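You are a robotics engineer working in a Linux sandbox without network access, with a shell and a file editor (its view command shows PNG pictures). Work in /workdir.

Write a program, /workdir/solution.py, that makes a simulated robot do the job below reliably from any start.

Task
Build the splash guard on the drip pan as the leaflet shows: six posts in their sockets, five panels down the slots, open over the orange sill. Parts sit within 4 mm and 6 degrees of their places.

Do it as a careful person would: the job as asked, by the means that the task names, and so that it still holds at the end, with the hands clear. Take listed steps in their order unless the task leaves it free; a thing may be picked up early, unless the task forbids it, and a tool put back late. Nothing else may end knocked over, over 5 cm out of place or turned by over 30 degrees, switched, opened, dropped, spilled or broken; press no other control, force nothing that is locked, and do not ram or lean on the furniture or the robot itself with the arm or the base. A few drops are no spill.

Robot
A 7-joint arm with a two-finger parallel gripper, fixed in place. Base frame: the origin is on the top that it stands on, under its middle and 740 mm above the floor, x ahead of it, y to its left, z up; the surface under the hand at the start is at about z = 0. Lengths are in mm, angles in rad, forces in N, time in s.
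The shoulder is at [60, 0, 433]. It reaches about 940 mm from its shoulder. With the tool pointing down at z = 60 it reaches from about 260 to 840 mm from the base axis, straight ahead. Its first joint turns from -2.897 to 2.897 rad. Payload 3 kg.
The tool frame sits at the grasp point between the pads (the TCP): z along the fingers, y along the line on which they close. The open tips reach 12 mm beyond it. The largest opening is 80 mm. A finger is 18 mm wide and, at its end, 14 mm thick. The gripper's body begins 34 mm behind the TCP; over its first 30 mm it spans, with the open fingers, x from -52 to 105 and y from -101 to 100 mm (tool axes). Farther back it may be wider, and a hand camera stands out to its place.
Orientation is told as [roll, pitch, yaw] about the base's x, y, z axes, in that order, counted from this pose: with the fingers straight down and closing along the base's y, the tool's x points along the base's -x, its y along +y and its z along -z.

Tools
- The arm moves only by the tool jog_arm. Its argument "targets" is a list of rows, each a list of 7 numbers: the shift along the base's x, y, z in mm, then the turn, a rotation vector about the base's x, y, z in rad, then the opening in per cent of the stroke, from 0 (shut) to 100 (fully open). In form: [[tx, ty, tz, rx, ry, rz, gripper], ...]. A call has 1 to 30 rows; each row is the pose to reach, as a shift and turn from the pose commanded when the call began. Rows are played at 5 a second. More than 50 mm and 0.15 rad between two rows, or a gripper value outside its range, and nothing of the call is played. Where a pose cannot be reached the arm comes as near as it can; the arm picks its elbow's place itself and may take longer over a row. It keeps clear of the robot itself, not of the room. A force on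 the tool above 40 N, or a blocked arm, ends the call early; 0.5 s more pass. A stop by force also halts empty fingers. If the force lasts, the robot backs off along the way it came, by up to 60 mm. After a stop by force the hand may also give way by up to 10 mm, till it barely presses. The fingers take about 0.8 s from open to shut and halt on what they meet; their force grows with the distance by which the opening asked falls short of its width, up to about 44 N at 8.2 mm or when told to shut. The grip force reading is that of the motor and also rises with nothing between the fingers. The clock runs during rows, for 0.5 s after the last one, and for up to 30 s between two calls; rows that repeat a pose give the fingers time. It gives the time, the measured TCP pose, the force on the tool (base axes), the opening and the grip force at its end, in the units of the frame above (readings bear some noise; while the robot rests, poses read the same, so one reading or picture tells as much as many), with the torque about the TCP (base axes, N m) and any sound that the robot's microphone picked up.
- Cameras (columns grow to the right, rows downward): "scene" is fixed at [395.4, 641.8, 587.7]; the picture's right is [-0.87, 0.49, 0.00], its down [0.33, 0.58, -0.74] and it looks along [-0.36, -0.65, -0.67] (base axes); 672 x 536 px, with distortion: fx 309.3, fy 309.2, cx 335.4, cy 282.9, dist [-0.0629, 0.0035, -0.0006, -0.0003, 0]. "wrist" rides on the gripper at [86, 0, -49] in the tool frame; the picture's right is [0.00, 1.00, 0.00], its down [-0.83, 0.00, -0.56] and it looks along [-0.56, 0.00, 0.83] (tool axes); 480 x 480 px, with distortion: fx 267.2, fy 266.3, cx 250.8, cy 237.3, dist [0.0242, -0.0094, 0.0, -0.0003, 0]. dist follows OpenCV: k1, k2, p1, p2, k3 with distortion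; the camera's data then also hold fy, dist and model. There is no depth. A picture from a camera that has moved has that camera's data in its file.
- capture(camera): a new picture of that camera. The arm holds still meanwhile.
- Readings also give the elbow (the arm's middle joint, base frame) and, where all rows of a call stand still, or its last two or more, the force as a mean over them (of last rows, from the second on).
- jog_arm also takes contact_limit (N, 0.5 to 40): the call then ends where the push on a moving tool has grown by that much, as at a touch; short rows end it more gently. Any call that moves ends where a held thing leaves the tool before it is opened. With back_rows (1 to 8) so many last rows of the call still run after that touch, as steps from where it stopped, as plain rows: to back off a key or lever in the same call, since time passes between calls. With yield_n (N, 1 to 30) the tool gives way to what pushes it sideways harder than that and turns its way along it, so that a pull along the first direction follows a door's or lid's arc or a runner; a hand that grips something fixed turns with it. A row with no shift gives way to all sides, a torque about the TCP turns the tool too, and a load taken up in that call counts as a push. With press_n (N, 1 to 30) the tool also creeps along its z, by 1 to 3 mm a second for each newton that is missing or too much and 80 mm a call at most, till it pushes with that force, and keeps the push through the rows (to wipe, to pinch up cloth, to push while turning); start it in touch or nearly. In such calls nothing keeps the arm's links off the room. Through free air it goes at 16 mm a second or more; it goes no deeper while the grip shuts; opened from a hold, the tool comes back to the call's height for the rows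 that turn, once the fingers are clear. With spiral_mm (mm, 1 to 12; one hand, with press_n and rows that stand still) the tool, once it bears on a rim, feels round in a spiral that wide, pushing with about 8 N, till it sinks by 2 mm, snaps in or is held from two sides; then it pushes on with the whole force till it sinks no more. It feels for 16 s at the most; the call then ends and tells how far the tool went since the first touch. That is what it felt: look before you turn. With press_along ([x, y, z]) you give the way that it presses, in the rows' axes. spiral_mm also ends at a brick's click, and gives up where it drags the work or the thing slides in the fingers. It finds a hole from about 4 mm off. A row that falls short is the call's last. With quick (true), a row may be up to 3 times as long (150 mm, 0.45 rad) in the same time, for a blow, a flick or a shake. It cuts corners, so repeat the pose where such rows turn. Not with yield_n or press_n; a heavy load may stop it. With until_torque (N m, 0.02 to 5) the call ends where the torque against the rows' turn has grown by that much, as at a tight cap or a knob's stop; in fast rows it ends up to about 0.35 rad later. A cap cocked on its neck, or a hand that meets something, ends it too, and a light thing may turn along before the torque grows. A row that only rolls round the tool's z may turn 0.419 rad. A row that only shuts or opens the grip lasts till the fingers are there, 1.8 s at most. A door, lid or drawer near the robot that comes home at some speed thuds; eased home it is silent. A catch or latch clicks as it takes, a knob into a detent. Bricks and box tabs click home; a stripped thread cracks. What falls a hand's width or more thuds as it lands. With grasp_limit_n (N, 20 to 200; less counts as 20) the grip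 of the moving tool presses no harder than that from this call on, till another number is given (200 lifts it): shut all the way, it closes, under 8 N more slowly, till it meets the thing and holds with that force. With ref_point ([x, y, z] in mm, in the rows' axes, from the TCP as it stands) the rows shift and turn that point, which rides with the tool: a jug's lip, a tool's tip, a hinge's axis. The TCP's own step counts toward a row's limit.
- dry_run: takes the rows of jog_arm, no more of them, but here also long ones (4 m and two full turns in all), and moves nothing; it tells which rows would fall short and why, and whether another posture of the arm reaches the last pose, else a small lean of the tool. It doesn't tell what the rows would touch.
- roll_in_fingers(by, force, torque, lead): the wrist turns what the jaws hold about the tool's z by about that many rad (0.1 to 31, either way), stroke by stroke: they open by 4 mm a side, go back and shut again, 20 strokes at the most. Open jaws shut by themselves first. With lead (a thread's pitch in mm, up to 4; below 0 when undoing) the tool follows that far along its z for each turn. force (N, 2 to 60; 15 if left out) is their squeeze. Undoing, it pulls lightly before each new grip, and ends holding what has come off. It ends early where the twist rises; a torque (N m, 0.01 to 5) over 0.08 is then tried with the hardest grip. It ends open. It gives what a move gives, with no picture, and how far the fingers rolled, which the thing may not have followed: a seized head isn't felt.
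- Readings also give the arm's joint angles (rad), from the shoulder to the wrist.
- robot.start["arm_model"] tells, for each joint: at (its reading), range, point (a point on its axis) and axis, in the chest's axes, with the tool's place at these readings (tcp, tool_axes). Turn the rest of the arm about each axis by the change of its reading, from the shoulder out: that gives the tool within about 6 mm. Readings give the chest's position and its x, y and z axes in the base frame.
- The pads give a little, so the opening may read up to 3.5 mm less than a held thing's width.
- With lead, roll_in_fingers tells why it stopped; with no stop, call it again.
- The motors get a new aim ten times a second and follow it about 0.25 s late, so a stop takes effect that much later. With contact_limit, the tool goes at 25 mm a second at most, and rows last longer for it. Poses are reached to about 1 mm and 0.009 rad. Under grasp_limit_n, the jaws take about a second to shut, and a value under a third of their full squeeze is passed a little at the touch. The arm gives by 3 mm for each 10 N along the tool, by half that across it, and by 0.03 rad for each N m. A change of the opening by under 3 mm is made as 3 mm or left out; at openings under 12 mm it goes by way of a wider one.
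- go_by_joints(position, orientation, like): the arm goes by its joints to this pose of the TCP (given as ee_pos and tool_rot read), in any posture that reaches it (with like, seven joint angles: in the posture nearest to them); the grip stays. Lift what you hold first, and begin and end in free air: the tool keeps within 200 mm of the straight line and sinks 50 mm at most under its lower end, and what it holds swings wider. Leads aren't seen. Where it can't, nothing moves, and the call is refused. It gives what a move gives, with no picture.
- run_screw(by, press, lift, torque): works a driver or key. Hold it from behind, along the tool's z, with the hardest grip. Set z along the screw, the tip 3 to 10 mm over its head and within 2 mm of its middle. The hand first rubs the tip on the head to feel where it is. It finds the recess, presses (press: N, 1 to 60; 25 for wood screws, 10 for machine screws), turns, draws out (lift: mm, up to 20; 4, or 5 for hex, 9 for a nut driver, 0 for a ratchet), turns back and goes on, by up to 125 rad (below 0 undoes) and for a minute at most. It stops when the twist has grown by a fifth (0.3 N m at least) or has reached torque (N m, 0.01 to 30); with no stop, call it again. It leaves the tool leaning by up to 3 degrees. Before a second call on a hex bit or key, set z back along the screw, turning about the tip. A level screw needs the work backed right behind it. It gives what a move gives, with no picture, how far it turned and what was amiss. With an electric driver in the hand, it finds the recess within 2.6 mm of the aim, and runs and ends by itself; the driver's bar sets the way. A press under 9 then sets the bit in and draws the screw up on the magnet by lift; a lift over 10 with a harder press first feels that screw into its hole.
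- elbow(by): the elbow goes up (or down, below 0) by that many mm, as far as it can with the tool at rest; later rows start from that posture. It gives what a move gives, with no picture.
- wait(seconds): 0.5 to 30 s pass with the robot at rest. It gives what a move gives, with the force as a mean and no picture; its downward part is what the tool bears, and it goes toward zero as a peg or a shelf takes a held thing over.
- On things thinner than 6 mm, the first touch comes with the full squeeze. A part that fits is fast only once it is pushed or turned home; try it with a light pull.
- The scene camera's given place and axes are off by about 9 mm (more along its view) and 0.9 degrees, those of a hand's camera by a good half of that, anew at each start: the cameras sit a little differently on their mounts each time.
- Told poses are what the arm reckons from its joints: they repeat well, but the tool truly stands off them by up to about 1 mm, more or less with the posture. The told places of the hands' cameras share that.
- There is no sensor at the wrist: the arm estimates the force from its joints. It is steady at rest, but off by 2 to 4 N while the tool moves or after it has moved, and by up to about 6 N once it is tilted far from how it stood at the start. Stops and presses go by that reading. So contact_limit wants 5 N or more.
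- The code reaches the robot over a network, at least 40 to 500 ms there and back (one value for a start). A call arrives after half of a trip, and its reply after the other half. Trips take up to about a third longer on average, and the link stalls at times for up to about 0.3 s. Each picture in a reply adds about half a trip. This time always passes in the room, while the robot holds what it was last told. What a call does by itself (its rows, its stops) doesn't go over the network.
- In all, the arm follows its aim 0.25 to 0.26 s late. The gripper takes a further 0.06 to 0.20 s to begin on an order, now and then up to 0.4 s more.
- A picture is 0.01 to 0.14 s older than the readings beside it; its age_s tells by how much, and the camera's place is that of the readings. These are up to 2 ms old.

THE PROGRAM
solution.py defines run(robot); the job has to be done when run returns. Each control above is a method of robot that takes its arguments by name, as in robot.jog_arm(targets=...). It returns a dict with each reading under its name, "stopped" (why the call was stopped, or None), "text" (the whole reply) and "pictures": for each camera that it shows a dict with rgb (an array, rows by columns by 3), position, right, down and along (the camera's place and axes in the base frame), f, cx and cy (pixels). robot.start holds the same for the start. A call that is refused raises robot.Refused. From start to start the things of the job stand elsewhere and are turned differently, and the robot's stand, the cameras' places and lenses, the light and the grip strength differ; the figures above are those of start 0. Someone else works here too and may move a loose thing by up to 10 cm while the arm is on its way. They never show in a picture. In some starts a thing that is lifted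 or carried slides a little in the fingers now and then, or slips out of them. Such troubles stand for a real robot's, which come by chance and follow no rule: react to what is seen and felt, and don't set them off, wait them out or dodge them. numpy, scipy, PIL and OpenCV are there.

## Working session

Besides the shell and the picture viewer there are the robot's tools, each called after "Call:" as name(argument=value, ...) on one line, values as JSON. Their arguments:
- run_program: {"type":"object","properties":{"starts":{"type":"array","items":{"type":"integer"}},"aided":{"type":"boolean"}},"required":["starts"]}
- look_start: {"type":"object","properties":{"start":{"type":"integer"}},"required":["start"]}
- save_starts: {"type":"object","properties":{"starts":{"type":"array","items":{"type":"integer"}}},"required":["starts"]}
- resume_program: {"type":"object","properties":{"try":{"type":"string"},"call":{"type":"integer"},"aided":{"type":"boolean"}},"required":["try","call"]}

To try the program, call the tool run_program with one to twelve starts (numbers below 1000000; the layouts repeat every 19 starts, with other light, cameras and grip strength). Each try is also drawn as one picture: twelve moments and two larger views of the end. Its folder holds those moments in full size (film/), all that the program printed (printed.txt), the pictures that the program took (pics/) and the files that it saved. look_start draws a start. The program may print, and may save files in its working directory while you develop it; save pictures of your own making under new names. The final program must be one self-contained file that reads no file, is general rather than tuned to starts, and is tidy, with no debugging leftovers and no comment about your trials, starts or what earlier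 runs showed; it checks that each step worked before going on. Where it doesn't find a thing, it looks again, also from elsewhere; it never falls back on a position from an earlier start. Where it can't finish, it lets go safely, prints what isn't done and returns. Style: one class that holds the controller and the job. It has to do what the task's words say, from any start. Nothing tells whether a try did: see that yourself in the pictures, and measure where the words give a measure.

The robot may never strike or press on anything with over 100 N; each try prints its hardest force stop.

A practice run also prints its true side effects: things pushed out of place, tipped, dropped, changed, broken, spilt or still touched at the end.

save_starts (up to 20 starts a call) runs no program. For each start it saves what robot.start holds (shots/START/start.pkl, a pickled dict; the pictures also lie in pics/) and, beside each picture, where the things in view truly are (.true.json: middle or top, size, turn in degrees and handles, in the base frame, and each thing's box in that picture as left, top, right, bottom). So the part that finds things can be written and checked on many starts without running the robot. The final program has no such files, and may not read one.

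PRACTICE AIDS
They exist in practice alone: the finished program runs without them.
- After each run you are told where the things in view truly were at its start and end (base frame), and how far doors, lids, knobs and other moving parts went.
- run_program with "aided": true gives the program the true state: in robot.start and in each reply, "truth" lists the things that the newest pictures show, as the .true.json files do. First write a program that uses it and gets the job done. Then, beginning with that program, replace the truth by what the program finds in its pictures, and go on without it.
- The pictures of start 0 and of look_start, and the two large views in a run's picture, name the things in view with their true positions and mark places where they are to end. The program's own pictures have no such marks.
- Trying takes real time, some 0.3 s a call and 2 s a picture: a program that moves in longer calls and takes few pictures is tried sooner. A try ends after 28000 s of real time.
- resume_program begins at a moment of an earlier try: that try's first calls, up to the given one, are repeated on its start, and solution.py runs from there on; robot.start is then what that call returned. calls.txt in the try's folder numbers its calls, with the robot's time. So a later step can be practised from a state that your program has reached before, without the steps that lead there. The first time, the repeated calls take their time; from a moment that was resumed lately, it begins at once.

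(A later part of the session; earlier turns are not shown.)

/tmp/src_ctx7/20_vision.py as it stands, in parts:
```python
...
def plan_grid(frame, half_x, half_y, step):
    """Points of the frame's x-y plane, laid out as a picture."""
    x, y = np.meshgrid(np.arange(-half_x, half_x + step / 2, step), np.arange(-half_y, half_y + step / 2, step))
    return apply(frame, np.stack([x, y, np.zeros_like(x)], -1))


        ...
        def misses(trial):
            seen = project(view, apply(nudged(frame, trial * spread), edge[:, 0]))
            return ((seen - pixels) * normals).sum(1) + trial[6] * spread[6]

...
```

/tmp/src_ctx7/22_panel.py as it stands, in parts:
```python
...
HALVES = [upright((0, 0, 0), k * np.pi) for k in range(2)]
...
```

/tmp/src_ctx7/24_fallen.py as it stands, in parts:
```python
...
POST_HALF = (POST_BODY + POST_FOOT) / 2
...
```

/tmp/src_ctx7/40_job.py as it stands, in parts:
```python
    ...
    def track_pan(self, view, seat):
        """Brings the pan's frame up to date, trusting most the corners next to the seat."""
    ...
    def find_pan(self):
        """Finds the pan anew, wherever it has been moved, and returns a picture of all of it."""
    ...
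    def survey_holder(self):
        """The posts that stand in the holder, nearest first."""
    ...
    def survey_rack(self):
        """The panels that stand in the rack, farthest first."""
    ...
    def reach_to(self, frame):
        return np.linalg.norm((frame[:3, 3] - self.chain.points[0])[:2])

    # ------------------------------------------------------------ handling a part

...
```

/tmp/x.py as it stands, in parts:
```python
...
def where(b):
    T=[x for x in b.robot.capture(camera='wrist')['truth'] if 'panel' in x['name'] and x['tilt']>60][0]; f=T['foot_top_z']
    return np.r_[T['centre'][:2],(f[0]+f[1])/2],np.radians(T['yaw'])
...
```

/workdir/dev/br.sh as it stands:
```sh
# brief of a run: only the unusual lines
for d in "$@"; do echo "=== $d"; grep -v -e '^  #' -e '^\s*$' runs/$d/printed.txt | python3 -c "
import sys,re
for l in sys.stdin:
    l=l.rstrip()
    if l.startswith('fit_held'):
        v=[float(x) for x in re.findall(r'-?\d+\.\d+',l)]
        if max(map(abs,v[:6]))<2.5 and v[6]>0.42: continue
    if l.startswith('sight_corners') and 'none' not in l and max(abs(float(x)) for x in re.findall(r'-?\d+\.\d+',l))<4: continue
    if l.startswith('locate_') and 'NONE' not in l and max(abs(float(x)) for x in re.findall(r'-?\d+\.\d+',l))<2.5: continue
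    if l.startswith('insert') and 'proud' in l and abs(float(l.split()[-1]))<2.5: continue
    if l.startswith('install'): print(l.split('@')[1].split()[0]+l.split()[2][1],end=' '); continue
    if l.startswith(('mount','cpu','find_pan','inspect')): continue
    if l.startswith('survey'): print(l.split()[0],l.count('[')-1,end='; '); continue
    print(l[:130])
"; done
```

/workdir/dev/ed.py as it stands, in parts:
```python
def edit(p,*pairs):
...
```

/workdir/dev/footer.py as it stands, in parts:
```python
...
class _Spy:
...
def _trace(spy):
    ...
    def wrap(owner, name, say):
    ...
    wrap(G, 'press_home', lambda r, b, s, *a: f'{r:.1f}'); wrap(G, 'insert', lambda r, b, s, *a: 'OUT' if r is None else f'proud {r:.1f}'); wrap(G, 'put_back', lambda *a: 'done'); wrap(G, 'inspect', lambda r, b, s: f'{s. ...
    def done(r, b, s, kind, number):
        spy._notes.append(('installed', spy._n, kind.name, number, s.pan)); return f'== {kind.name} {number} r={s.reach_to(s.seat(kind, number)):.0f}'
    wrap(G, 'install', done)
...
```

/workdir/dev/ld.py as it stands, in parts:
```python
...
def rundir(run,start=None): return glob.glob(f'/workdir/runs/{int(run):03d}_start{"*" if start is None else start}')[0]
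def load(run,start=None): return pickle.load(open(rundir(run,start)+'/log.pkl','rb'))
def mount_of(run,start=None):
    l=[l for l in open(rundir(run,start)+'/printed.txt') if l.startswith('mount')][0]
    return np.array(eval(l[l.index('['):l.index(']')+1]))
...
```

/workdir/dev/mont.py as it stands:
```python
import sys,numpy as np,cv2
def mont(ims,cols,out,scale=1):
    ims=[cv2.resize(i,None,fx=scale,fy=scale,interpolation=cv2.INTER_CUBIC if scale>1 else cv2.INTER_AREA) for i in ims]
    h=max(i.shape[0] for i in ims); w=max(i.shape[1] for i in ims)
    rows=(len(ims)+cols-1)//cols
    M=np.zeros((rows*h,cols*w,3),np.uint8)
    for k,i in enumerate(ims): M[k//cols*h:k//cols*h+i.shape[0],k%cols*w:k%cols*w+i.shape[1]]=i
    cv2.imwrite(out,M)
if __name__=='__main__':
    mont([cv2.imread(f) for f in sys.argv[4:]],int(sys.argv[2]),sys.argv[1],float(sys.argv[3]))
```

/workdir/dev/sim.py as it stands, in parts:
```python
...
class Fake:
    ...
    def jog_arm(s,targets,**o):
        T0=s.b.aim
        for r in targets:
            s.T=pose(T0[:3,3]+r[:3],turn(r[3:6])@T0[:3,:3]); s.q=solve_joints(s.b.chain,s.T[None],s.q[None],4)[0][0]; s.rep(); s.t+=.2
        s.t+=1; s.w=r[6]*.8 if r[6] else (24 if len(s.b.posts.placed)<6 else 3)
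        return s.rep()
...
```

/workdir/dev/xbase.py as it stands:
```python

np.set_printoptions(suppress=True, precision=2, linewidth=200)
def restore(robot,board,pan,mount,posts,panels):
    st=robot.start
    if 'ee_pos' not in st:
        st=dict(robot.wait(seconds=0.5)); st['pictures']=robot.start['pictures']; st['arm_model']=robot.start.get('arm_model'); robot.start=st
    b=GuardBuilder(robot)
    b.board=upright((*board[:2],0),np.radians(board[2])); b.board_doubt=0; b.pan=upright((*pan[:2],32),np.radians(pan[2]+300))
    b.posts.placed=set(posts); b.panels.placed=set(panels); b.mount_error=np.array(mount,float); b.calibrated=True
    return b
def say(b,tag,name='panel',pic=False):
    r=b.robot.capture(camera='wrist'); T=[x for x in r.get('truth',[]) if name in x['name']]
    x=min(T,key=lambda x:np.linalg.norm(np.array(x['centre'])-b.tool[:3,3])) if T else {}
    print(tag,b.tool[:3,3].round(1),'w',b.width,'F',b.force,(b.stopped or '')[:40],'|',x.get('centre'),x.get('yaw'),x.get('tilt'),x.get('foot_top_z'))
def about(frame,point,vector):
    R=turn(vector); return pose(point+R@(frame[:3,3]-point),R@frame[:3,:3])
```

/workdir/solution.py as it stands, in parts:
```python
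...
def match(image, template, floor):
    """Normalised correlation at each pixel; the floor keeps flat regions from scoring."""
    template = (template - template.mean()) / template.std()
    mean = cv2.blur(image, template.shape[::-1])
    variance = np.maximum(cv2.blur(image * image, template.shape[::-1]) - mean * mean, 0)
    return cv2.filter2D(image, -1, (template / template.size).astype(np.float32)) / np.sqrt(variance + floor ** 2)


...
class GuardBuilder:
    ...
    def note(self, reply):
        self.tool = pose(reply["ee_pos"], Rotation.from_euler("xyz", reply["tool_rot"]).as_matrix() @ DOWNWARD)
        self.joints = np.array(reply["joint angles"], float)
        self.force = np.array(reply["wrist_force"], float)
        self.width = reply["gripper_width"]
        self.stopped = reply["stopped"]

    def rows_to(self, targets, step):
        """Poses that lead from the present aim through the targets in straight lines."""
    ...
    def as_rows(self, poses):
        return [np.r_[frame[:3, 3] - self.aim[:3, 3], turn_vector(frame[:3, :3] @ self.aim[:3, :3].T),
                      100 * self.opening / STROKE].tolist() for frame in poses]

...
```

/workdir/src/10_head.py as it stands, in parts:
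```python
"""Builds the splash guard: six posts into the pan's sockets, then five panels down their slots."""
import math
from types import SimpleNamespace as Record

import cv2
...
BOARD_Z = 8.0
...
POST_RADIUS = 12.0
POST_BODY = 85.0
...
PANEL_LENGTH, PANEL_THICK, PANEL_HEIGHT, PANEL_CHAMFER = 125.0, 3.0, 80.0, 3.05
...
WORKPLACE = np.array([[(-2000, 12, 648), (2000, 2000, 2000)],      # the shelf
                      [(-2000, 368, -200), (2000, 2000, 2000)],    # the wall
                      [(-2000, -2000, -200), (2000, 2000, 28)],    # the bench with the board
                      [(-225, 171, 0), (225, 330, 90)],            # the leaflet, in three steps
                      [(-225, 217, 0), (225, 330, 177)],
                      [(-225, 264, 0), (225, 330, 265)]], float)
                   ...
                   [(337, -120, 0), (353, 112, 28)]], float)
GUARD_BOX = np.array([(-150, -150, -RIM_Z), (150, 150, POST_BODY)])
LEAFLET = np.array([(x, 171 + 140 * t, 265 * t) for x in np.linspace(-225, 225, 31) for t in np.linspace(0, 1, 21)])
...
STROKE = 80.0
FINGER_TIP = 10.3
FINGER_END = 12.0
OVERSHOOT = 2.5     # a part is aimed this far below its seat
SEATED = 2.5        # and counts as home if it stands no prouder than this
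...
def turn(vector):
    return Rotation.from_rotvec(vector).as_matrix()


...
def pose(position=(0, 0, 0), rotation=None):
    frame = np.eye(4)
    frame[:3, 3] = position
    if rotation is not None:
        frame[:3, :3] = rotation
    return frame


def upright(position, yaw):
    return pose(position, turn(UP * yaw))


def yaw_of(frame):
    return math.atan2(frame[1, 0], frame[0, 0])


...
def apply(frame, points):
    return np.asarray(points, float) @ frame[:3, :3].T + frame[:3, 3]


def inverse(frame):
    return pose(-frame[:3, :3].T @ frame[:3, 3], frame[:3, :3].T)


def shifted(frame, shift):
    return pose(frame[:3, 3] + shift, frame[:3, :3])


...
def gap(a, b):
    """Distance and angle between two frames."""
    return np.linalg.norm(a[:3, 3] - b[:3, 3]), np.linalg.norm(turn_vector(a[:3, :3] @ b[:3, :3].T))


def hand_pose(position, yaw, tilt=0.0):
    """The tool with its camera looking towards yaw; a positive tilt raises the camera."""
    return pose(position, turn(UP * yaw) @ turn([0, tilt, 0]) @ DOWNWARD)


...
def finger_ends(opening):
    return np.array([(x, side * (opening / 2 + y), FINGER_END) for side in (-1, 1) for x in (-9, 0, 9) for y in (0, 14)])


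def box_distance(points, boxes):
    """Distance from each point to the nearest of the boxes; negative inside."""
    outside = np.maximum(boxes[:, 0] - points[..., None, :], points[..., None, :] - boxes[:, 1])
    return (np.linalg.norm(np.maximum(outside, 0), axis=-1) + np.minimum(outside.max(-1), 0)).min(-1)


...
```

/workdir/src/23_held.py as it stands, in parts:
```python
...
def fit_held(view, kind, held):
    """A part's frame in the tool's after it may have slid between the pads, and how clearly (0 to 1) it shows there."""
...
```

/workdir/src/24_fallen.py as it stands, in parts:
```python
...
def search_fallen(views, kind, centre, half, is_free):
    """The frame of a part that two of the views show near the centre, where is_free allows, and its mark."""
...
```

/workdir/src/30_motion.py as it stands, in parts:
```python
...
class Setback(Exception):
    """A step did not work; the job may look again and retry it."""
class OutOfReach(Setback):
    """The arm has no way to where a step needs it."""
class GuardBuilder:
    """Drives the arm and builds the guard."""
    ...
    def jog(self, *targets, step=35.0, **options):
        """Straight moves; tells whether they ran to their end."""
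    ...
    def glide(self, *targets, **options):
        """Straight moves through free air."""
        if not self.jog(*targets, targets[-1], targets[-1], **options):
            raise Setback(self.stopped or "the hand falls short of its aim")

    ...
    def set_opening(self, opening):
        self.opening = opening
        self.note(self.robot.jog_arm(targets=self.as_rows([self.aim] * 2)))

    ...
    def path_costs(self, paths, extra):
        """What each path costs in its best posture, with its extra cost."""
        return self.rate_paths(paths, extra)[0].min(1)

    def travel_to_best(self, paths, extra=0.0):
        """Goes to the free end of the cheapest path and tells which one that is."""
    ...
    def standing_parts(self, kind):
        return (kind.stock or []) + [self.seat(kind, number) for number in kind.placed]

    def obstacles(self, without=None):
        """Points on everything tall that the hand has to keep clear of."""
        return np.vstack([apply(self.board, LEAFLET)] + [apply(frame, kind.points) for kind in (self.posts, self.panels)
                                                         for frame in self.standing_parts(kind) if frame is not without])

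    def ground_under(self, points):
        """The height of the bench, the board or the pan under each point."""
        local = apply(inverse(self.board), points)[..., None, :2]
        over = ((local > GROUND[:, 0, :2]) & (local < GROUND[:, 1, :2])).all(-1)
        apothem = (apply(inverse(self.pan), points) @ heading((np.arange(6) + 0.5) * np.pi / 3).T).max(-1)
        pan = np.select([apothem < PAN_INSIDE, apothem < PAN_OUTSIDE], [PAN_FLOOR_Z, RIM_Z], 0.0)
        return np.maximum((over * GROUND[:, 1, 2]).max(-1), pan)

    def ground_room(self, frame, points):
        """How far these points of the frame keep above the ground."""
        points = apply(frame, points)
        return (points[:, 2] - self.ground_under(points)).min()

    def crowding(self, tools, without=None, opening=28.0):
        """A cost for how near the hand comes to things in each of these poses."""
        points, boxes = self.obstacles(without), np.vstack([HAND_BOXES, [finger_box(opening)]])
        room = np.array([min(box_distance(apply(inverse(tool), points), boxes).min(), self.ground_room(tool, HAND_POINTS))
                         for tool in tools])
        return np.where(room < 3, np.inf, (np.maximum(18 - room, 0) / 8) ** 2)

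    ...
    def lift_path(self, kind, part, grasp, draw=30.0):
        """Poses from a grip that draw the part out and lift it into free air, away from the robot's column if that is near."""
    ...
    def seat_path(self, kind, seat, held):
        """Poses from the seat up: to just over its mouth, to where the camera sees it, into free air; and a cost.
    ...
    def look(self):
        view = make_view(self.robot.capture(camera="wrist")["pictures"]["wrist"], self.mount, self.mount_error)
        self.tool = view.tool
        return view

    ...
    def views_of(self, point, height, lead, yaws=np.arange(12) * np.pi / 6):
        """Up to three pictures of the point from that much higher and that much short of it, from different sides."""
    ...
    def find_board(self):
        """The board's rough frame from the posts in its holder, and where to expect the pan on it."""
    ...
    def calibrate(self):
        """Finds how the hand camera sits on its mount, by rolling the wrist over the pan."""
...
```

```bash
cd /workdir && python3 - <<'E'
s=open('src/40_job.py').read()
i=s.index('    # ------------------------------------------------------------ handling a part')
open('src/40_job.py','w').write(s[:i])
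E
cat > src/42_handling.py <<'E'
    # ------------------------------------------------------------ handling a part

    def misses_at(self, frame):
        """How often a grip has failed at about this place."""
        return sum(np.linalg.norm(place - frame[:3, 3]) < 20 for place in self.misses)

    def grip(self, kind, part, tool=None):
        """Shuts the fingers on the part, which they meet as the tool would in that pose."""
        self.set_opening(0)
        self.held = Record(kind=kind, frame=inverse(self.tool if tool is None else tool) @ part)
        self.held.home = self.tool @ self.held.frame
        self.check_grip()
        self.misses.pop()

    def check_grip(self):
        if abs(self.width - self.held.kind.thickness) > 2:
            raise Setback(f"the {self.held.kind.name} is not in the fingers")

    def fetch(self, kind, part, seat, draw=30.0):
        """Takes a part from the stock, with a grip that also suits the seat."""
        self.misses.append(part[:3, 3])
        paths, costs = zip(*(self.seat_path(kind, seat, inverse(grasp)) for grasp in kind.grasps))
        seating = self.path_costs(paths, costs).reshape(-1, len(kind.turns)).min(1).repeat(len(kind.turns))
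        paths = [self.lift_path(kind, part, grasp, draw) for grasp in kind.grasps]
        choice = self.travel_to_best(paths, seating + kind.grasp_costs + self.crowding([path[0] for path in paths], part))
        self.opening = kind.opening
        self.glide(paths[choice][2 if kind is self.posts else -1])
        seen = kind.locate(self.look(), part, 8) if part[2, 2] > 0.999 else part
        if seen is None:
            raise Setback(f"the {kind.name} is not where it was")
        path = self.lift_path(kind, seen, kind.grasps[choice], draw)
        self.glide(path[1])
        self.glide(path[0], step=5, contact_limit=12)
        self.grip(kind, seen)
        kind.stock = [other for other in kind.stock if other is not part]
        self.glide(path[1], path[-1])
        self.sight_held(self.look())

    def sight_held(self, view):
        """Finds how the part sits in the fingers now, and tells by what angle it has turned there."""
        self.check_grip()
        before = self.held.frame
        frame, mark = fit_held(view, self.held.kind, before)
        if mark > 0.3:
            self.held.frame = frame
        return gap(before, self.held.frame)[1]

    def lower(self, height, limit=8):
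        """Lowers the tool to that height, or till something stops it; tells how far above the height it ends."""
        for _ in range(3):
            before = self.tool[2, 3]
            self.jog(shifted(self.aim, UP * (height - self.aim[2, 3])), step=4, contact_limit=limit)
            if self.tool[2, 3] < height + 5 or self.tool[2, 3] > before - 1.5:
                break
        return self.tool[2, 3] - height

    def let_go(self):
        """Opens the fingers. A pinched panel fills their whole stroke, so they are peeled off it, the lower one first."""
        kind, self.held = self.held.kind, None
        if kind is not self.pinched:
            return self.set_opening(kind.opening - 4)
        self.set_opening(STROKE)
        side = 1 if self.aim[2, 1] > 0 else -1
        pivot = pose((0, side * STROKE / 2, FINGER_TIP))
        peeled = [self.aim @ pivot @ pose(rotation=turn([side * angle, 0, 0])) @ inverse(pivot) for angle in (0.08, 0.16, 0.24)]
        clear = shifted(peeled[-1], 5 * side * self.aim[:3, 1])
        self.glide(*peeled, clear, shifted(clear, -25 * self.aim[:3, 2]), step=10)

    def set_down(self, frames):
        """Puts the held part down at whichever of these frames suits the arm best."""
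        kind = self.held.kind
        paths = [self.lift_path(kind, frame, inverse(self.held.frame)) for frame in frames]
        path = paths[self.travel_to_best(paths, self.crowding([path[0] for path in paths]))]
        self.glide(path[1])
        if self.lower(path[0][2, 3] - 2 * OVERSHOOT, 6) > 12:
            raise Setback(f"the {kind.name} does not come to rest")
        self.lost_at = (self.tool @ self.held.frame)[:3, 3]
        self.let_go()
        self.glide(shifted(self.aim, path[1][:3, 3] - path[0][:3, 3]), shifted(self.aim, path[-1][:3, 3] - path[0][:3, 3]))

    def put_back(self):
        """Returns the held part to where it was taken from."""
        kind = self.held.kind
        self.set_down([self.held.home @ turned for turned in kind.turns])
        kind.stock = None

    def insert(self, kind, number, turned, dither):
        """Sights the seat and lowers the held part into it. Tells how proud it stands, or None if it stays out."""
        for _ in range(3):
            self.glide(self.seat_path(kind, self.seat(kind, number) @ turned, self.held.frame)[0][2])
            view = self.look()
            swivel = self.sight_held(view)
            if kind is not self.pinched:
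                self.track_pan(view, self.seat(kind, number))
            if swivel < 0.04:
                break
        seat = self.seat(kind, number) @ pose((*dither, 0)) @ turned
        (bottom, mouth, _, _), _ = self.seat_path(kind, seat, self.held.frame)
        self.glide(shifted(mouth, UP * 8), mouth)
        short = self.lower(bottom[2, 3] - OVERSHOOT) - OVERSHOOT
        self.check_grip()
        if short < 9:
            return self.tool[2, 3] - (seat @ inverse(self.held.frame))[2, 3]
        self.glide(shifted(mouth, UP * 8), step=15)
        return None

    def install(self, number):
        """Puts the held part into that seat and makes sure that it sits there."""
        kind = self.held.kind
        plans = [self.seat_path(kind, self.seat(kind, number) @ turned, self.held.frame) for turned in kind.turns]
        turned = kind.turns[self.travel_to_best(*zip(*plans))]
        for dither in kind.dithers:
            proud = self.insert(kind, number, turned, dither)
            if proud is not None:
                break
        else:
            raise Setback(f"the {kind.name} does not enter its seat")
        (_, mouth, hover, top), _ = self.seat_path(kind, self.seat(kind, number) @ turned, self.held.frame)
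        kind.placed.add(number)
        self.let_go()
        if kind is self.pinched:
            self.glide(shifted(self.aim, UP * (top[2, 3] - self.aim[2, 3])))
            paths = [[shifted(self.seat(kind, number) @ grasp, UP * height) for height in (20, 60, 100, 140)] for grasp in kind.grasps]
            hover = paths[self.travel_to_best(paths, 2 * kind.grasp_costs + self.crowding([path[0] for path in paths]))][-1]
            self.glide(shifted(hover, -UP * 40))
        else:
            self.glide(shifted(self.aim, UP * max(32, mouth[2, 3] - self.aim[2, 3])))
        if proud > SEATED:
            self.press_home(kind, number)
        self.glide(hover)
        if not self.is_seated(kind, number, self.look()):
            raise Setback(f"the {kind.name} is not seen in its seat")

    def is_seated(self, kind, number, view):
        """Whether the part shows in its seat in this view or, failing that, from close by."""
        seat = self.seat(kind, number)
        if kind.locate(view, seat, 5) is not None:
            return True
        return any(kind.locate(close, seat, 6) is not None for close in self.views_of_seat(seat))

    def views_of_seat(self, seat):
        return self.views_of(seat[:3, 3], 190, 70, yaw_of(seat) + np.array([2, -2, 1, -1, 3, -3]) * np.pi / 4)

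    def press_home(self, kind, number):
        """Pushes the part under the hand down with the shut fingers; tells how proud it still stands."""
        start = self.aim
        tips = apply(start, [(x, 0, FINGER_TIP) for x in (-9, 9)])[:, 2].min()
        height = start[2, 3] - (tips - self.seat(kind, number)[2, 3])
        self.set_opening(0)
        proud = self.lower(height - OVERSHOOT, 12) - OVERSHOOT
        self.glide(start)
        return proud

E
cat > src/44_recovery.py <<'E'
    # ------------------------------------------------------------ recovering a part that has fallen

    def find_fallen(self, kind):
        """The lying frame of a part that is neither in the stock nor in a seat."""
        taken = np.array([(frame @ kind.lying)[:3, 3] for frame in self.standing_parts(kind)] + [-1000 * UP])

        def is_free(frames):
            places = frames[:, :3, 3]
            local = apply(inverse(self.board), places)
            lowest = places[:, 2] - np.abs(frames[:, 2, :3]) @ kind.extent - kind.thickness / 2
            return ((np.linalg.norm((places[:, None] - taken) * (1, 1, 0.4), axis=2).min(1) > 26) & (lowest > -6)
                    & (box_distance(local, WORKPLACE[3:4] + [(0, 20, 0), (0, 0, 200)]) > 0))

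        store = apply(self.board, np.mean(kind.store, 0))
        around = [apply(self.board, (x, y, 0)) for y in (-150, 120) for x in (-480, -180, 180, 480)]
        for place in [store if self.lost_at is None else self.lost_at, store, self.pan[:3, 3]] + around:
            views = list(self.views_of(np.r_[place[:2], 20], 300, 130))
            lying, mark = search_fallen(views, kind, place, 220, is_free) if len(views) > 1 else (None, 0.0)
            if mark > 0.4:
                close = list(self.views_of(lying[:3, 3], 210, 110))
                lying, mark = search_fallen(close + views[:3 - len(close)], kind, lying[:3, 3], 50, is_free)
                if mark > 0.55:
                    return lying
        raise Setback(f"a {kind.name} is not to be found")

    def is_level(self, frame, points):
        """Whether the ground under these points is of one height and nothing tall stands near them."""
        points = apply(frame, points)
        near = np.linalg.norm((points[:, None] - self.obstacles())[..., :2], axis=2).min()
        return np.ptp(self.ground_under(points)) == 0 and near > 25

    def stand_up(self, lying):
        """Stands a lying post on its foot beside the holder or, if the hand can't from there, lays it down better."""
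        kind, part = self.posts, lying @ inverse(POST_LYING)
        spots = [self.board @ upright((*spot, BOARD_Z), yaw) for spot in SPARE_SPOTS for yaw in np.arange(12) * np.pi / 6]
        standing = [spot @ pose(2 * POST_HALF * UP) for spot in spots if self.is_level(spot, plan_grid(pose(), 20, 20, 10).reshape(-1, 3))]
        laid = [spot @ pose(POST_RADIUS * UP) @ inverse(POST_LYING) for spot in spots
                if self.is_level(spot, plan_grid(pose(), 55, 25, 10).reshape(-1, 3))]
        is_flat = abs(lying[2, 0]) < 0.06 and self.is_level(lying, [(-30, 0, 0), (45, 0, 0)])
        if is_flat:
            lying = upright(np.r_[lying[:2, 3], self.ground_under(lying[:3, 3]) + POST_RADIUS], yaw_of(lying))
            part = lying @ inverse(POST_LYING)
        styles = [(offset, yaw, math.radians(tilt)) for offset in (37, 20, 0)
                  for yaw, tilt in ((np.pi, -18), (np.pi, -8), (0, 38), (np.pi, 0), (0, 0), (0, 20), (0, -18), (np.pi, 20), (np.pi, 38))]
        grasps = [POST_LYING @ hand_pose((offset, 0, 3 + 5 * abs(tilt)), yaw, tilt) for offset, yaw, tilt in styles]
        paths = [self.lift_path(kind, part, grasp) for grasp in grasps]
        costs = self.path_costs(paths, self.crowding([path[0] for path in paths], opening=36)
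                                + [0 if self.ground_room(path[0], finger_ends(36)) > 0 else np.inf for path in paths])
        onward = np.full(len(grasps), 40.0)
        for k in np.flatnonzero(np.isfinite(costs) & is_flat):
            if (grasps[k][2, 2] < -0.1 or styles[k][1]) and np.isfinite(costs[k]) and (onward < 40).sum() < 3:
                ends = [self.lift_path(kind, frame, grasps[k]) for frame in standing]
                onward[k] = min(self.path_costs(ends, self.crowding([end[0] for end in ends])).min(), 40)
        self.misses.append(lying[:3, 3])
        choice = self.travel_to_best(paths, np.where(np.isfinite(costs), onward + self.crowding([path[0] for path in paths], opening=36), np.inf))
        self.opening = 36.0
        self.glide(paths[choice][1])
        self.lower(paths[choice][0][2, 3])
        self.grip(kind, part)
        self.glide(paths[choice][1], paths[choice][-1])
        self.set_down(standing if onward[choice] < 40 else laid)
        kind.stock = None

    def pinch_plans(self, lying):
        """Ways to pinch a lying panel: for each its poses, as a function of roll, push and depth, a path and a cost."""
        part, plans = lying @ inverse(PANEL_LYING), []
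        for half, offset, yaw, tilt in product(HALVES, (0, 22, -22), (0, np.pi), (0, 0.2, -0.2)):
            edge = lying @ half @ pose((offset, -PANEL_HEIGHT / 2, PANEL_THICK / 2))
            hand = hand_pose((0, STROKE / 2, FINGER_END * math.cos(tilt) - 9 * abs(tilt)), yaw, tilt)

            def poses(roll, push, depth, edge=edge, hand=hand):
                return shifted(edge @ pose(-depth * UP, turn([roll, 0, 0])) @ hand, push * edge[:3, 1] * (1, 1, 0))

            start, end = poses(PINCH_ROLL, -6, 1), poses(0, 16, 3)
            room = min(self.ground_room(tool, finger_ends(STROKE)) for tool in (start, end))
            cost = self.crowding([start, end], opening=STROKE).max() + abs(offset) / 15 + 10 * abs(tilt) + max(3 - room, 0) / 2
            path = self.lift_path(self.panels, part, inverse(part) @ start)
            plans.append((poses, [end] + path, cost if room > -2 else np.inf))
        return zip(*plans)

    def pinch(self, lying):
        """Takes a lying panel by its long edges: one finger pushes it on till the other drops past its far edge."""
        ways, paths, costs = self.pinch_plans(lying)
        choice = self.travel_to_best(paths, np.array(costs))
        poses = ways[choice]
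        self.misses.append(lying[:3, 3])
        self.opening = STROKE
        self.glide(shifted(poses(PINCH_ROLL, -6, 0), 14 * UP))
        self.jog(poses(PINCH_ROLL, -6, 5), step=2, contact_limit=6)
        depth = (poses(PINCH_ROLL, -6, 0) - self.tool)[:3, 3] @ lying[:3, 2]
        if depth < -2:
            raise Setback("the finger does not get beside the panel")
        levelling = [poses(PINCH_ROLL * (1 - share), 5 + 4 * share, depth + 1.7 * share) for share in np.linspace(0, 1, 8)]
        self.jog(poses(PINCH_ROLL, -6, depth), *levelling, step=3)
        self.jog(poses(0, 16, depth + 3.2), step=1)
        self.grip(self.pinched, lying @ inverse(PANEL_LYING), poses(0, 0, max(depth + 1.7, PANEL_THICK)))
        self.glide(shifted(self.aim, 30 * UP), paths[choice][-1])
        self.sight_held(self.look())

    def reseat(self, lying):
        """Brings a lying panel into a seat at which the hand has room to lie level, emptying that seat first if need be."""
        kind, costs = self.pinched, []
        held = inverse(PANEL_LYING @ hand_pose((0, 0, FINGER_TIP), 0.0))
        for number in range(len(kind.seats)):
            plans = [self.seat_path(kind, self.seat(kind, number) @ turned, held) for turned in kind.turns]
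            costs.append(self.path_costs(*map(np.array, zip(*plans))).min() + 12 * (number in kind.placed))
        if not np.isfinite(min(costs)):
            raise OutOfReach("no seat leaves room for a level hand")
        number = int(np.argmin(costs))
        if number in kind.placed:
            free, part = self.next_seat()[1], self.seat(kind, number)
            kind.placed.remove(number)
            self.panels.stock = [part]
            self.fetch(self.panels, part, self.seat(kind, free), POST_BODY + 5)
            self.install(free)
        for view in self.views_of_seat(self.seat(kind, number)):
            self.track_pan(view, self.seat(kind, number))
            break
        self.pinch(lying)
        self.install(number)

    def recover(self, kind):
        """Finds a part that has fallen and takes the next step towards its seat."""
        kind.stock = []
        lying = self.find_fallen(kind)
        self.lost_at = lying[:3, 3]
        if kind is self.posts:
            self.stand_up(lying)
        elif lying[2, 2] < 0.75:
            part = max((lying @ half @ inverse(PANEL_LYING) for half in HALVES), key=lambda frame: frame[2, 3])
            kind.stock = [part]
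            self.fetch(kind, part, self.seat(*self.next_seat()))
        else:
            self.reseat(lying)

E
cat > src/48_work.py <<'E'
    # ------------------------------------------------------------ the job

    def inspect(self):
        """Looks which seats are filled."""
        view = self.find_pan()
        for kind in (self.posts, self.panels):
            kind.placed -= {number for number in kind.placed if not self.is_seated(kind, number, view)}

    def regain_footing(self):
        """After a setback: gets the hand into free air and looks again at what may have changed."""
        if self.held and abs(self.width - self.held.kind.thickness) > 2:
            self.held, self.lost_at = None, self.tool[:3, 3]
        if not self.held and self.width > 2:
            self.opening = max(self.width, 30)
        self.jog(shifted(self.aim, UP * max(0, 215 - self.aim[2, 3])))
        self.posts.stock = self.panels.stock = None
        if self.calibrated and not (self.held and self.held.kind is self.pinched):
            self.inspect()

    def missing(self):
        return [(kind, number) for kind in (self.posts, self.panels) for number in range(len(kind.seats))
                if number not in kind.placed]

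    def next_seat(self):
        """Posts come before panels, and of each the seat nearest to the wall first."""
        return max(self.missing(), key=lambda item: (item[0] is self.posts, (inverse(self.board) @ self.seat(*item))[1, 3]))

    def take(self, kind, seat):
        """Gets a part into the fingers, or sees to one that has fallen if the stock has no more."""
        if not kind.stock:
            kind.stock = self.survey_holder() if kind is self.posts else self.survey_rack()
        part = min(kind.stock, key=self.misses_at, default=None)
        if part is None or self.misses_at(part) > 1:
            self.recover(kind)
        else:
            self.fetch(kind, part, seat)

    def work(self):
        if not self.calibrated:
            self.find_board()
            self.find_pan()
            self.calibrate()
        while self.missing():
            kind, number = self.next_seat()
            if self.held and self.held.kind is not kind:
                self.put_back()
            if not self.held:
                self.take(kind, self.seat(kind, number))
            if self.held:
                try:
                    self.install(number)
                except OutOfReach:
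                    self.put_back()
                    raise
        self.inspect()
        if self.missing():
            raise Setback("a part is not in its seat")

    def build(self):
        for attempt in range(6):
            try:
                if attempt:
                    self.regain_footing()
                return self.work()
            except Setback as setback:
                print("Setback:", setback)


def run(robot):
    GuardBuilder(robot).build()
E
python3 - <<'E'
exec(open('/workdir/dev/ed.py').read())
edit('/workdir/src/10_head.py',('import math\n','import math\nfrom itertools import product\n'),
('GUARD_BOX =','SPARE_SPOTS = [(-305, -120), (-250, -120), (-250, 112), (-175, 40)]\nGUARD_BOX ='),
('''
UP = np''','''PINCH_ROLL = 0.122  # the hand's roll while one finger pushes a lying panel and the other rides over it

UP = np'''))
edit('/workdir/dev/footer.py',
("def done(r, b, s, kind, number):\n        spy._notes.append(('installed', spy._n, kind.name, number, s.pan)); return f'== {kind.name} {number} r={s.reach_to(s.seat(kind, number)):.0f}'",
"""def done(r, b, s, number):
        return f'== {"panel" if s.panels.placed else "post"} {number}'
    def truth(name):
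        T = [x for _, _, r in spy._log[-12:] for x in r.get('truth') or [] if name in x['name'] and x['tilt'] > 3]
        return T and (T[-1]['centre'], T[-1]['tilt'], T[-1]['yaw'])
    wrap(None, 'search_fallen', lambda r, b, views, kind, *a: f"n={len(views)} {r[0] is not None and (r1(r[0][:3,3]), r1(np.degrees(Rotation.from_matrix(r[0][:3,:3]).as_euler('xyz'))))} mark {r[1]:.2f} truth {truth(kind.name)}")
    for n in ('pinch', 'stand_up', 'drag', 'set_down'): wrap(G, n, lambda r, b, s, *a: f'w={s.width}')"""))
E
cat dev/xbase.py | head -3; grep -h '^mount' runs/012_start6/printed.txt runs/020_start31/printed.txt runs/027_start36/printed.txt runs/027_start34/printed.txt runs/020_start29/printed.txt runs/019_start21/printed.txt; sed -n 1,3p runs/012_start6/calls.txt; grep -e '^ *9[0-9]' runs/012_start6/calls.txt | cut -c1-100
```

```text
np.set_printoptions(suppress=True, precision=2, linewidth=200)
def restore(robot,board,pan,mount,posts,panels):
mount [-1.0385, 4.8305, 1.7906, 0.0043, 0.0003, -0.003] [443.91  59.63  32.  ] -13.89605969155988
mount [-2.5303, 1.6377, -4.0552, 0.0005, -0.0075, -0.0005] [494.64  64.08  32.  ] -27.398323114324118
mount [6.678, 1.7052, 6.6187, -0.0039, -0.0005, -0.0062] [479.57 174.11  32.  ] -126.97313286750276
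mount [1.4895, -1.0867, -1.3102, -0.0108, -0.0066, 0.0003] [486.22 165.89  32.  ] 62.6325368295496
mount [-4.669, 0.4925, -3.7371, 0.0023, 0.0029, -0.0062] [ 355.12 -238.98   32.  ] -155.11131626768326
mount [-3.0356, -6.0278, -1.5967, -0.0059, 0.003, 0.0053] [361.2  -56.22  32.  ] -118.94592078487503
1 2.1 s go_by_joints
2 2.3 s capture
3 5.0 s go_by_joints
90 133.2 s jog_arm
91 135.3 s go_by_joints
92 135.6 s capture
93 138.2 s go_by_joints
94 139.9 s go_by_joints
95 140.1 s capture
96 143.0 s go_by_joints
97 143.2 s dry_run
98 144.7 s jog_arm
99 145.0 s capture
```

```bash
cd /workdir && cat > dev/mk.py <<'E'
"""python3 dev/mk.py [RUN START CALL] [drops=[('panel',n_placed,height,dx,dy),..]] [stop=N installs] [extra=file] -> dev solution.py"""
import sys,re
exec(open('/workdir/dev/ld.py').read())
a=[x for x in sys.argv[1:] if '=' not in x]; o=dict(x.split('=',1) for x in sys.argv[1:] if '=' in x)
src=''.join(open(f).read() for f in sorted(glob.glob('/workdir/src/*.py')))
t=f"\n\nDROPS={o.get('drops','[]')}\nSTOP={o.get('stop',99)}\n"
if a:
    run,st,call=map(int,a); L=load(run,st); T={}
    for _,_,r in L[:call+1]:
        for x in r.get('truth') or []: T[x['name']]=x
    B,P=T['splash guard kit board'],T['hexagonal drip pan']; pl={'post':[],'panel':[]}
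    for l in open(rundir(run,st)+'/printed.txt'):
        m=re.match(r'install@(\d+) == (\w+) (\d)',l)
        if m and int(m[1])<=call: pl[m[2]].append(int(m[3]))
    t+=f"RESUME=({(*B['centre'][:2],B['yaw'])},{(*P['centre'][:2],P['yaw'])},{mount_of(run,st).tolist()},{pl['post']},{pl['panel']})\n"
else: t+="RESUME=None\n"
print(t.strip())
open('/workdir/solution.py','w').write(src+t+open('/workdir/dev/xbase.py').read()+open('/workdir/dev/inject.py').read()+(open(o['extra']).read() if 'extra' in o else '')+open('/workdir/dev/footer.py').read())
import ast; ast.parse(open('/workdir/solution.py').read())
E
cat > dev/inject.py <<'E'
class _Done(BaseException): pass
def _inject():
    G=GuardBuilder; glide,install=G.glide,G.install; n=[0]
    def g(s,*t,**o):
        import sys
        if s.held and len(t)==2 and sys._getframe(1).f_code.co_name=='fetch':
            for d in DROPS:
                if d[0]==s.held.kind.name and d[1]==len(s.held.kind.placed):
                    DROPS.remove(d); f=min(1,d[2]/100); top=pose(t[0][:3,3]*(1-f)+t[1][:3,3]*f,t[1][:3,:3])
                    end=shifted(top,s.board[:3,:3]@(d[3],d[4],0))
                    s.jog(t[0],top); rows=s.as_rows(s.rows_to([end],15)+[end]*4)
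                    for r in rows[-6:]: r[6]=min(100,(s.held.kind.thickness+6)/.8)
                    s.note(s.robot.jog_arm(targets=rows)); s.aim=s.tool; s.jog(shifted(s.aim,UP*max(0,215-s.aim[2,3]))); s.set_opening(0); raise Setback('DEV DROP')
        return glide(s,*t,**o)
    def i(s,number):
        r=install(s,number); n[0]+=1
        if n[0]>=STOP: raise _Done
        return r
    G.glide,G.install=g,i
def run(robot):
    _inject()
    try:
        if not RESUME: return GuardBuilder(robot).build()
        b=restore(robot,*RESUME); b.opening=0 if b.width<2 else b.opening
        if 'experiment' in globals(): return experiment(b)
        b.regain_footing(); b.build()
    except _Done: print('STOPPED')
E
python3 dev/mk.py 12 6 95 stop=3
```

```text
DROPS=[]
STOP=3
RESUME=((494.0, 48.0, -135.0),(445.0, 59.0, 46.0),[-1.0385, 4.8305, 1.7906, 0.0043, 0.0003, -0.003],[5, 0, 4],[])
```

Call:
resume_program(try="012_start6", call=95, aided=true)

```text
start 6: the program ran to its end; ended at 309 s after 100 calls; force stops 0; side effects: none; picture: runs/028_start6/film.png
truly, at the start (base frame, mm): hexagonal drip pan middle [444.0, 59.0, 27.0], turned 46.0 degrees; slotted corner post middle [720.0, 345.0, 60.0], turned -135.0 degrees; slotted corner post middle [674.0, 299.0, 60.0], turned -110.0 degrees; slotted corner post middle [628.0, 253.0, 60.0], turned -85.0 degrees; slotted corner post middle [783.0, 281.0, 60.0], turned -60.0 degrees; slotted corner post middle [738.0, 235.0, 60.0], turned -35.0 degrees; slotted corner post middle [692.0, 189.0, 60.0], turned -10.0 degrees; guard panel middle [211.0, -93.0, 48.0], turned -135.0 degrees; guard panel middle [245.0, -127.0, 48.0], turned -135.0 degrees; guard panel middle [279.0, -161.0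, 48.0], turned -135.0 degrees; guard panel middle [312.0, -195.0, 48.0], turned -135.0 degrees; guard panel middle [346.0, -229.0, 48.0], turned -135.0 degrees; splash guard kit board middle [494.0, 48.0, 14.0], turned -135.0 degrees; splash guard leaflet middle [683.0, -141.0, 133.0], turned -135.0 degrees
truly, at the end (base frame, mm): hexagonal drip pan middle [444.0, 60.0, 27.0], turned 46.0 degrees; slotted corner post middle [313.0, 92.0, 66.0], turned 46.0 degrees; slotted corner post middle [407.0, 189.0, 66.0], turned -134.0 degrees; guard panel middle [211.0, -93.0, 48.0], turned -135.0 degrees; guard panel middle [245.0, -127.0, 48.0], turned -135.0 degrees; guard panel middle [279.0, -161.0, 48.0], turned -135.0 degrees; splash guard kit board middle [494.0, 48.0, 14.0], turned -135.0 degrees; splash guard leaflet middle [683.0, -141.0, 133.0], turned -135.0 degrees
```

```bash
cd /workdir && sh dev/br.sh 028_start6; grep -e '^  #' runs/028_start6/printed.txt | tail -48 | cut -c1-150 | grep -v -e capture -e dry_run
```

```text
=== 028_start6
survey_holder@7 2; 26o 45o survey_holder@51 0; search_fallen@57 n=3 ([614.4, 94.7, 21.6], [0.0, -2.2, -24.1]) mark 0.73 truth ([615.0, 94.0, 20.0], 90, -117.0)
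search_fallen@63 n=3 ([615.8, 93.3, 21.4], [0.0, 2.0, -26.3]) mark 0.92 truth ([615.0, 94.0, 20.0], 90, -117.0)
set_down@78 w=40.0
stand_up@78 w=40.0
survey_holder@81 1; 100o STOPPED
  #54 go_ t=226.4 p=[661.8, 267.7, 270.7] F=[-1.6, 1.8, -0.3] w=40.0 q=[0.92, 0.59, -0.57, 1.76, 0.4, 0.9, 0.17] dq=0.02 
  #56 go_ t=229.4 p=[683.9, 305.0, 271.2] F=[-1.8, 1.2, -1.5] w=40.0 q=[0.85, 0.68, -0.48, 1.59, 0.36, 0.96, 1.3] dq=0.00 
  #58 go_ t=236.2 p=[614.3, 118.4, 182.1] F=[-0.8, 1.4, -0.9] w=40.0 q=[0.49, 0.48, -0.26, 2.15, 0.24, 0.54, 1.62] dq=0.01 
  #60 go_ t=239.1 p=[593.6, 106.6, 183.1] F=[-0.7, 2.3, -2.0] w=40.0 q=[0.43, 0.42, -0.22, 2.23, 0.18, 0.5, 0.59] dq=0.02 
  #62 go_ t=242.1 p=[594.3, 82.7, 182.3] F=[-2.2, 3.1, -2.6] w=40.0 q=[0.48, 0.43, -0.31, 2.24, 0.27, 0.51, -0.56] dq=0.03 
  #64 go_ t=247.2 p=[649.3, 77.5, 140.1] F=[-0.9, 2.4, 1.3] w=40.0 q=[0.36, 0.76, -0.31, 1.74, 0.46, 1.03, 0.26] dq=0.01 
  #66 jog t=249.2 p=[649.0, 76.9, 54.7] F=[-0.3, 2.0, 0.3] w=35.9 q=[0.32, 0.94, -0.25, 1.66, 0.5, 0.92, 0.22] 
  #67 jog t=251.6 p=[649.2, 76.9, 24.4] F=[-1.9, 2.2, 0.5] w=35.9 q=[0.3, 1.01, -0.23, 1.62, 0.51, 0.9, 0.21] 
  #68 jog t=253.2 p=[649.2, 76.9, 24.5] F=[-1.5, 2.5, 0.6] w=22.9 q=[0.3, 1.01, -0.23, 1.62, 0.51, 0.9, 0.21] 
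  #69 jog t=255.1 p=[649.0, 76.9, 141.1] F=[-0.7, 2.3, -1.3] w=22.9 q=[0.34, 0.75, -0.28, 1.75, 0.44, 1.02, 0.26] 
  #70 go_ t=257.9 p=[634.4, 312.6, 240.2] F=[-0.6, 2.5, -0.9] w=22.9 q=[0.52, 0.57, -0.05, 1.75, 0.16, 0.88, -0.86] dq=0.03 
  #71 go_ t=261.1 p=[611.8, 276.1, 198.0] F=[-1.6, 0.4, -3.4] w=22.9 q=[0.98, 0.63, -0.39, 1.94, -0.81, 0.77, -2.16] dq=0.04 
  #72 go_ t=265.0 p=[581.3, 310.9, 224.3] F=[-2.8, 1.1, -2.9] w=22.9 q=[1.48, 0.68, -0.79, 2.15, -1.72, 0.64, -3.51] dq=0.03 
  #74 jog t=267.0 p=[581.4, 310.9, 125.7] F=[-1.4, 0.1, -4.4] w=22.9 q=[1.39, 0.92, -0.67, 2.02, -1.74, 0.64, -3.34] 
  #75 jog t=269.6 p=[582.0, 311.0, 97.6] F=[-0.4, 1.5, -1.9] w=22.9 q=[1.36, 0.99, -0.64, 1.97, -1.73, 0.65, -3.3] stopped in row 9: the force on the 
  #76 jog t=270.9 p=[582.0, 311.0, 97.6] F=[-0.8, 1.5, -1.9] w=22.9 q=[1.36, 0.99, -0.64, 1.97, -1.74, 0.65, -3.3] stopped in row 2: the force on the 
  #77 jog t=272.2 p=[582.0, 311.0, 97.5] F=[-0.9, 1.2, -2.3] w=40.0 q=[1.36, 0.99, -0.64, 1.97, -1.73, 0.65, -3.3] 
  #78 jog t=274.2 p=[581.4, 310.6, 225.2] F=[-1.6, 2.5, -2.8] w=40.0 q=[1.45, 0.66, -0.76, 2.15, -1.75, 0.65, -3.51] 
  #79 go_ t=276.8 p=[664.2, 240.8, 262.5] F=[-2.7, 1.9, -3.5] w=40.0 q=[1.12, 0.67, -0.64, 1.84, -0.69, 0.86, -3.23] dq=0.06 
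  #80 go_ t=279.2 p=[709.9, 267.0, 281.6] F=[-2.6, 0.5, -2.7] w=40.0 q=[0.83, 0.71, -0.56, 1.54, 0.42, 1.02, -2.98] dq=0.07 
  #82 go_ t=284.3 p=[586.7, 309.7, 225.9] F=[0.1, 1.6, 0.2] w=40.0 q=[0.78, 0.48, -0.26, 1.99, 0.18, 0.69, -2.48] dq=0.05 
  #84 jog t=286.1 p=[586.7, 309.2, 168.0] F=[-1.8, 1.4, -1.8] w=44.0 q=[0.75, 0.6, -0.22, 1.97, 0.21, 0.59, -2.5] 
  #86 jog t=288.0 p=[587.6, 309.4, 128.5] F=[-1.1, 2.3, -1.5] w=44.0 q=[0.72, 0.69, -0.18, 1.95, 0.22, 0.53, -2.51] 
  #87 jog t=290.4 p=[587.5, 309.6, 98.9] F=[0.0, 0.9, -0.5] w=44.0 q=[0.72, 0.76, -0.18, 1.92, 0.26, 0.49, -2.53] 
  #88 jog t=291.9 p=[587.5, 309.7, 98.9] F=[0.1, 0.9, -0.4] w=24.1 q=[0.72, 0.76, -0.18, 1.92, 0.26, 0.49, -2.53] 
  #89 jog t=293.9 p=[587.4, 309.4, 226.0] F=[-2.0, 0.7, -1.0] w=24.1 q=[0.77, 0.48, -0.25, 1.98, 0.18, 0.7, -2.48] 
  #91 go_ t=297.2 p=[407.1, 189.2, 226.8] F=[-2.2, 2.6, -1.6] w=24.1 q=[0.7, -0.02, -0.2, 2.75, -0.02, 0.41, -2.38] dq=0.06 
  #93 jog t=299.1 p=[407.5, 189.7, 168.0] F=[-1.2, 0.0, -1.7] w=24.1 q=[0.62, 0.18, -0.1, 2.73, 0.07, 0.22, -2.44] 
  #95 jog t=301.6 p=[406.8, 188.8, 129.2] F=[-2.3, 3.4, -2.0] w=24.1 q=[0.57, 0.32, -0.05, 2.7, 0.11, 0.11, -2.48] 
  #96 jog t=304.0 p=[408.0, 189.5, 106.0] F=[-0.7, 3.0, 0.0] w=24.1 q=[0.55, 0.41, -0.02, 2.67, 0.1, 0.06, -2.48] stopped in row 7: the force on the t
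  #97 jog t=305.4 p=[406.9, 188.9, 106.1] F=[-0.7, 3.1, 0.3] w=40.0 q=[0.55, 0.41, -0.02, 2.68, 0.1, 0.05, -2.48] 
  #98 jog t=306.8 p=[407.0, 188.5, 138.3] F=[-1.8, -0.3, -0.3] w=40.0 q=[0.57, 0.29, -0.05, 2.71, 0.08, 0.14, -2.46] 
  #99 jog t=308.1 p=[405.8, 189.1, 167.6] F=[-2.6, 1.6, -2.9] w=40.0 q=[0.61, 0.18, -0.09, 2.74, 0.02, 0.22, -2.42] 
```

```bash
cd /workdir; python3 dev/mk.py 20 31 136 stop=1
```

```text
DROPS=[]
STOP=1
RESUME=((529.0, 83.0, -135.0),(495.0, 64.0, 33.0),[-2.5303, 1.6377, -4.0552, 0.0005, -0.0075, -0.0005],[0, 5, 1, 4, 2],[])
```

Call:
resume_program(try="020_start31", call=136, aided=true)

```text
start 31: the program ran to its end; ended at 344 s after 102 calls; force stops 0; side effects: none; picture: runs/029_start31/film.png
truly, at the start (base frame, mm): hexagonal drip pan middle [494.0, 64.0, 27.0], turned 33.0 degrees; slotted corner post middle [755.0, 380.0, 60.0], turned -135.0 degrees; slotted corner post middle [709.0, 334.0, 60.0], turned -110.0 degrees; slotted corner post middle [663.0, 288.0, 60.0], turned -85.0 degrees; slotted corner post middle [819.0, 317.0, 60.0], turned -60.0 degrees; slotted corner post middle [773.0, 271.0, 60.0], turned -35.0 degrees; slotted corner post middle [727.0, 225.0, 60.0], turned -10.0 degrees; guard panel middle [246.0, -58.0, 48.0], turned -135.0 degrees; guard panel middle [280.0, -92.0, 48.0], turned -135.0 degrees; guard panel middle [314.0, -126.0, 48.0], turned -135.0 degrees; guard panel middle [348.0, -160.0, 48.0], turned -135.0 degrees; guard panel middle [382.0, -194.0, 48.0], turned -135.0 degrees; splash guard kit board middle [529.0, 83.0, 14.0], turned -135.0 degrees; splash guard leaflet middle [718.0, -106.0, 133.0], turned -135.0 degrees
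truly, at the end (base frame, mm): hexagonal drip pan middle [495.0, 64.0, 27.0], turned 33.0 degrees; slotted corner post middle [843.0, 420.0, 18.0], turned 97.0 degrees; slotted corner post middle [608.0, 137.0, 66.0], turned 153.0 degrees; slotted corner post middle [614.0, 2.0, 66.0], turned -147.0 degrees; slotted corner post middle [488.0, 200.0, 66.0], turned -147.0 degrees; slotted corner post middle [381.0, -8.0, 66.0], turned -147.0 degrees; slotted corner post middle [501.0, -70.0, 66.0], turned -87.0 degrees; guard panel middle [246.0, -58.0, 48.0], turned -135.0 degrees; guard panel middle [280.0, -92.0, 48.0], turned -135.0 degrees; guard panel middle [314.0, -126.0, 48.0], turned -135.0 degrees; guard panel middle [348.0, -160.0, 48.0], turned -135.0 degrees; guard panel middle [382.0, -194.0, 48.0], turned -135.0 degrees; rumpled yellow t-shirt middle [877.0, 514.0, 36.0], its own corners (two of the hem, then the upper outer ends) [[934.0, 569.0, 2.0], [890.0, 511.0, 2.0], [778.0, 545.0, 1.0], [975.0, 493.0, 1.0]], the middle of its top edge [810.0, 464.0, 5.0], 19% lying open; splash guard kit board middle [529.0, 83.0, 14.0], turned -135.0 degrees
```

```bash
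cd /workdir && sh dev/br.sh 029_start31; python3 dev/mk.py 27 36 232 stop=2
```

```text
=== 029_start31
survey_holder@11 0; search_fallen@17 n=3 ([845.7, 419.8, 18.1], [0.0, 5.7, 25.2]) mark 0.74 truth ([843.0, 420.0, 18.0], 95, 97.0)
search_fallen@17 n=3 ([846.1, 420.0, 17.6], [-0.0, 5.6, 24.9]) mark 0.75 truth ([843.0, 420.0, 18.0], 95, 97.0)
Setback: no posture of the arm gets there
survey_holder@28 0; search_fallen@34 n=3 ([846.1, 419.9, 17.9], [0.0, 5.5, 25.4]) mark 0.71 truth ([843.0, 420.0, 18.0], 95, 97.0)
search_fallen@34 n=3 ([846.2, 419.8, 17.9], [-0.0, 5.2, 25.4]) mark 0.71 truth ([843.0, 420.0, 18.0], 95, 97.0)
Setback: no posture of the arm gets there
survey_holder@45 0; search_fallen@51 n=3 ([846.3, 421.1, 16.3], [0.0, 5.9, 26.8]) mark 0.70 truth ([843.0, 420.0, 18.0], 95, 97.0)
search_fallen@51 n=3 ([846.9, 421.2, 15.5], [0.0, 5.8, 27.2]) mark 0.71 truth ([843.0, 420.0, 18.0], 95, 97.0)
Setback: no posture of the arm gets there
survey_holder@62 0; search_fallen@68 n=3 ([846.1, 419.8, 17.1], [0.0, 5.4, 25.6]) mark 0.74 truth ([843.0, 420.0, 18.0], 95, 97.0)
search_fallen@68 n=3 ([846.3, 420.0, 17.1], [0.0, 5.2, 25.3]) mark 0.74 truth ([843.0, 420.0, 18.0], 95, 97.0)
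Setback: no posture of the arm gets there
survey_holder@79 0; search_fallen@85 n=3 ([845.8, 419.7, 17.1], [0.0, 5.4, 25.0]) mark 0.76 truth ([843.0, 420.0, 18.0], 95, 97.0)
search_fallen@85 n=3 ([846.1, 419.7, 17.2], [0.0, 5.9, 24.9]) mark 0.76 truth ([843.0, 420.0, 18.0], 95, 97.0)
Setback: no posture of the arm gets there
survey_holder@96 0; search_fallen@102 n=3 ([845.7, 419.6, 18.2], [0.0, 5.1, 25.6]) mark 0.72 truth ([843.0, 420.0, 18.0], 95, 97.0)
search_fallen@102 n=3 ([845.8, 419.7, 18.0], [0.0, 4.8, 25.6]) mark 0.72 truth ([843.0, 420.0, 18.0], 95, 97.0)
Setback: no posture of the arm gets there
DROPS=[]
STOP=2
RESUME=((529.0, 83.0, -135.0),(480.0, 174.0, -67.0),[6.678, 1.7052, 6.6187, -0.0039, -0.0005, -0.0062],[1, 2, 0, 3, 5, 4],[1, 0, 2, 3])
```

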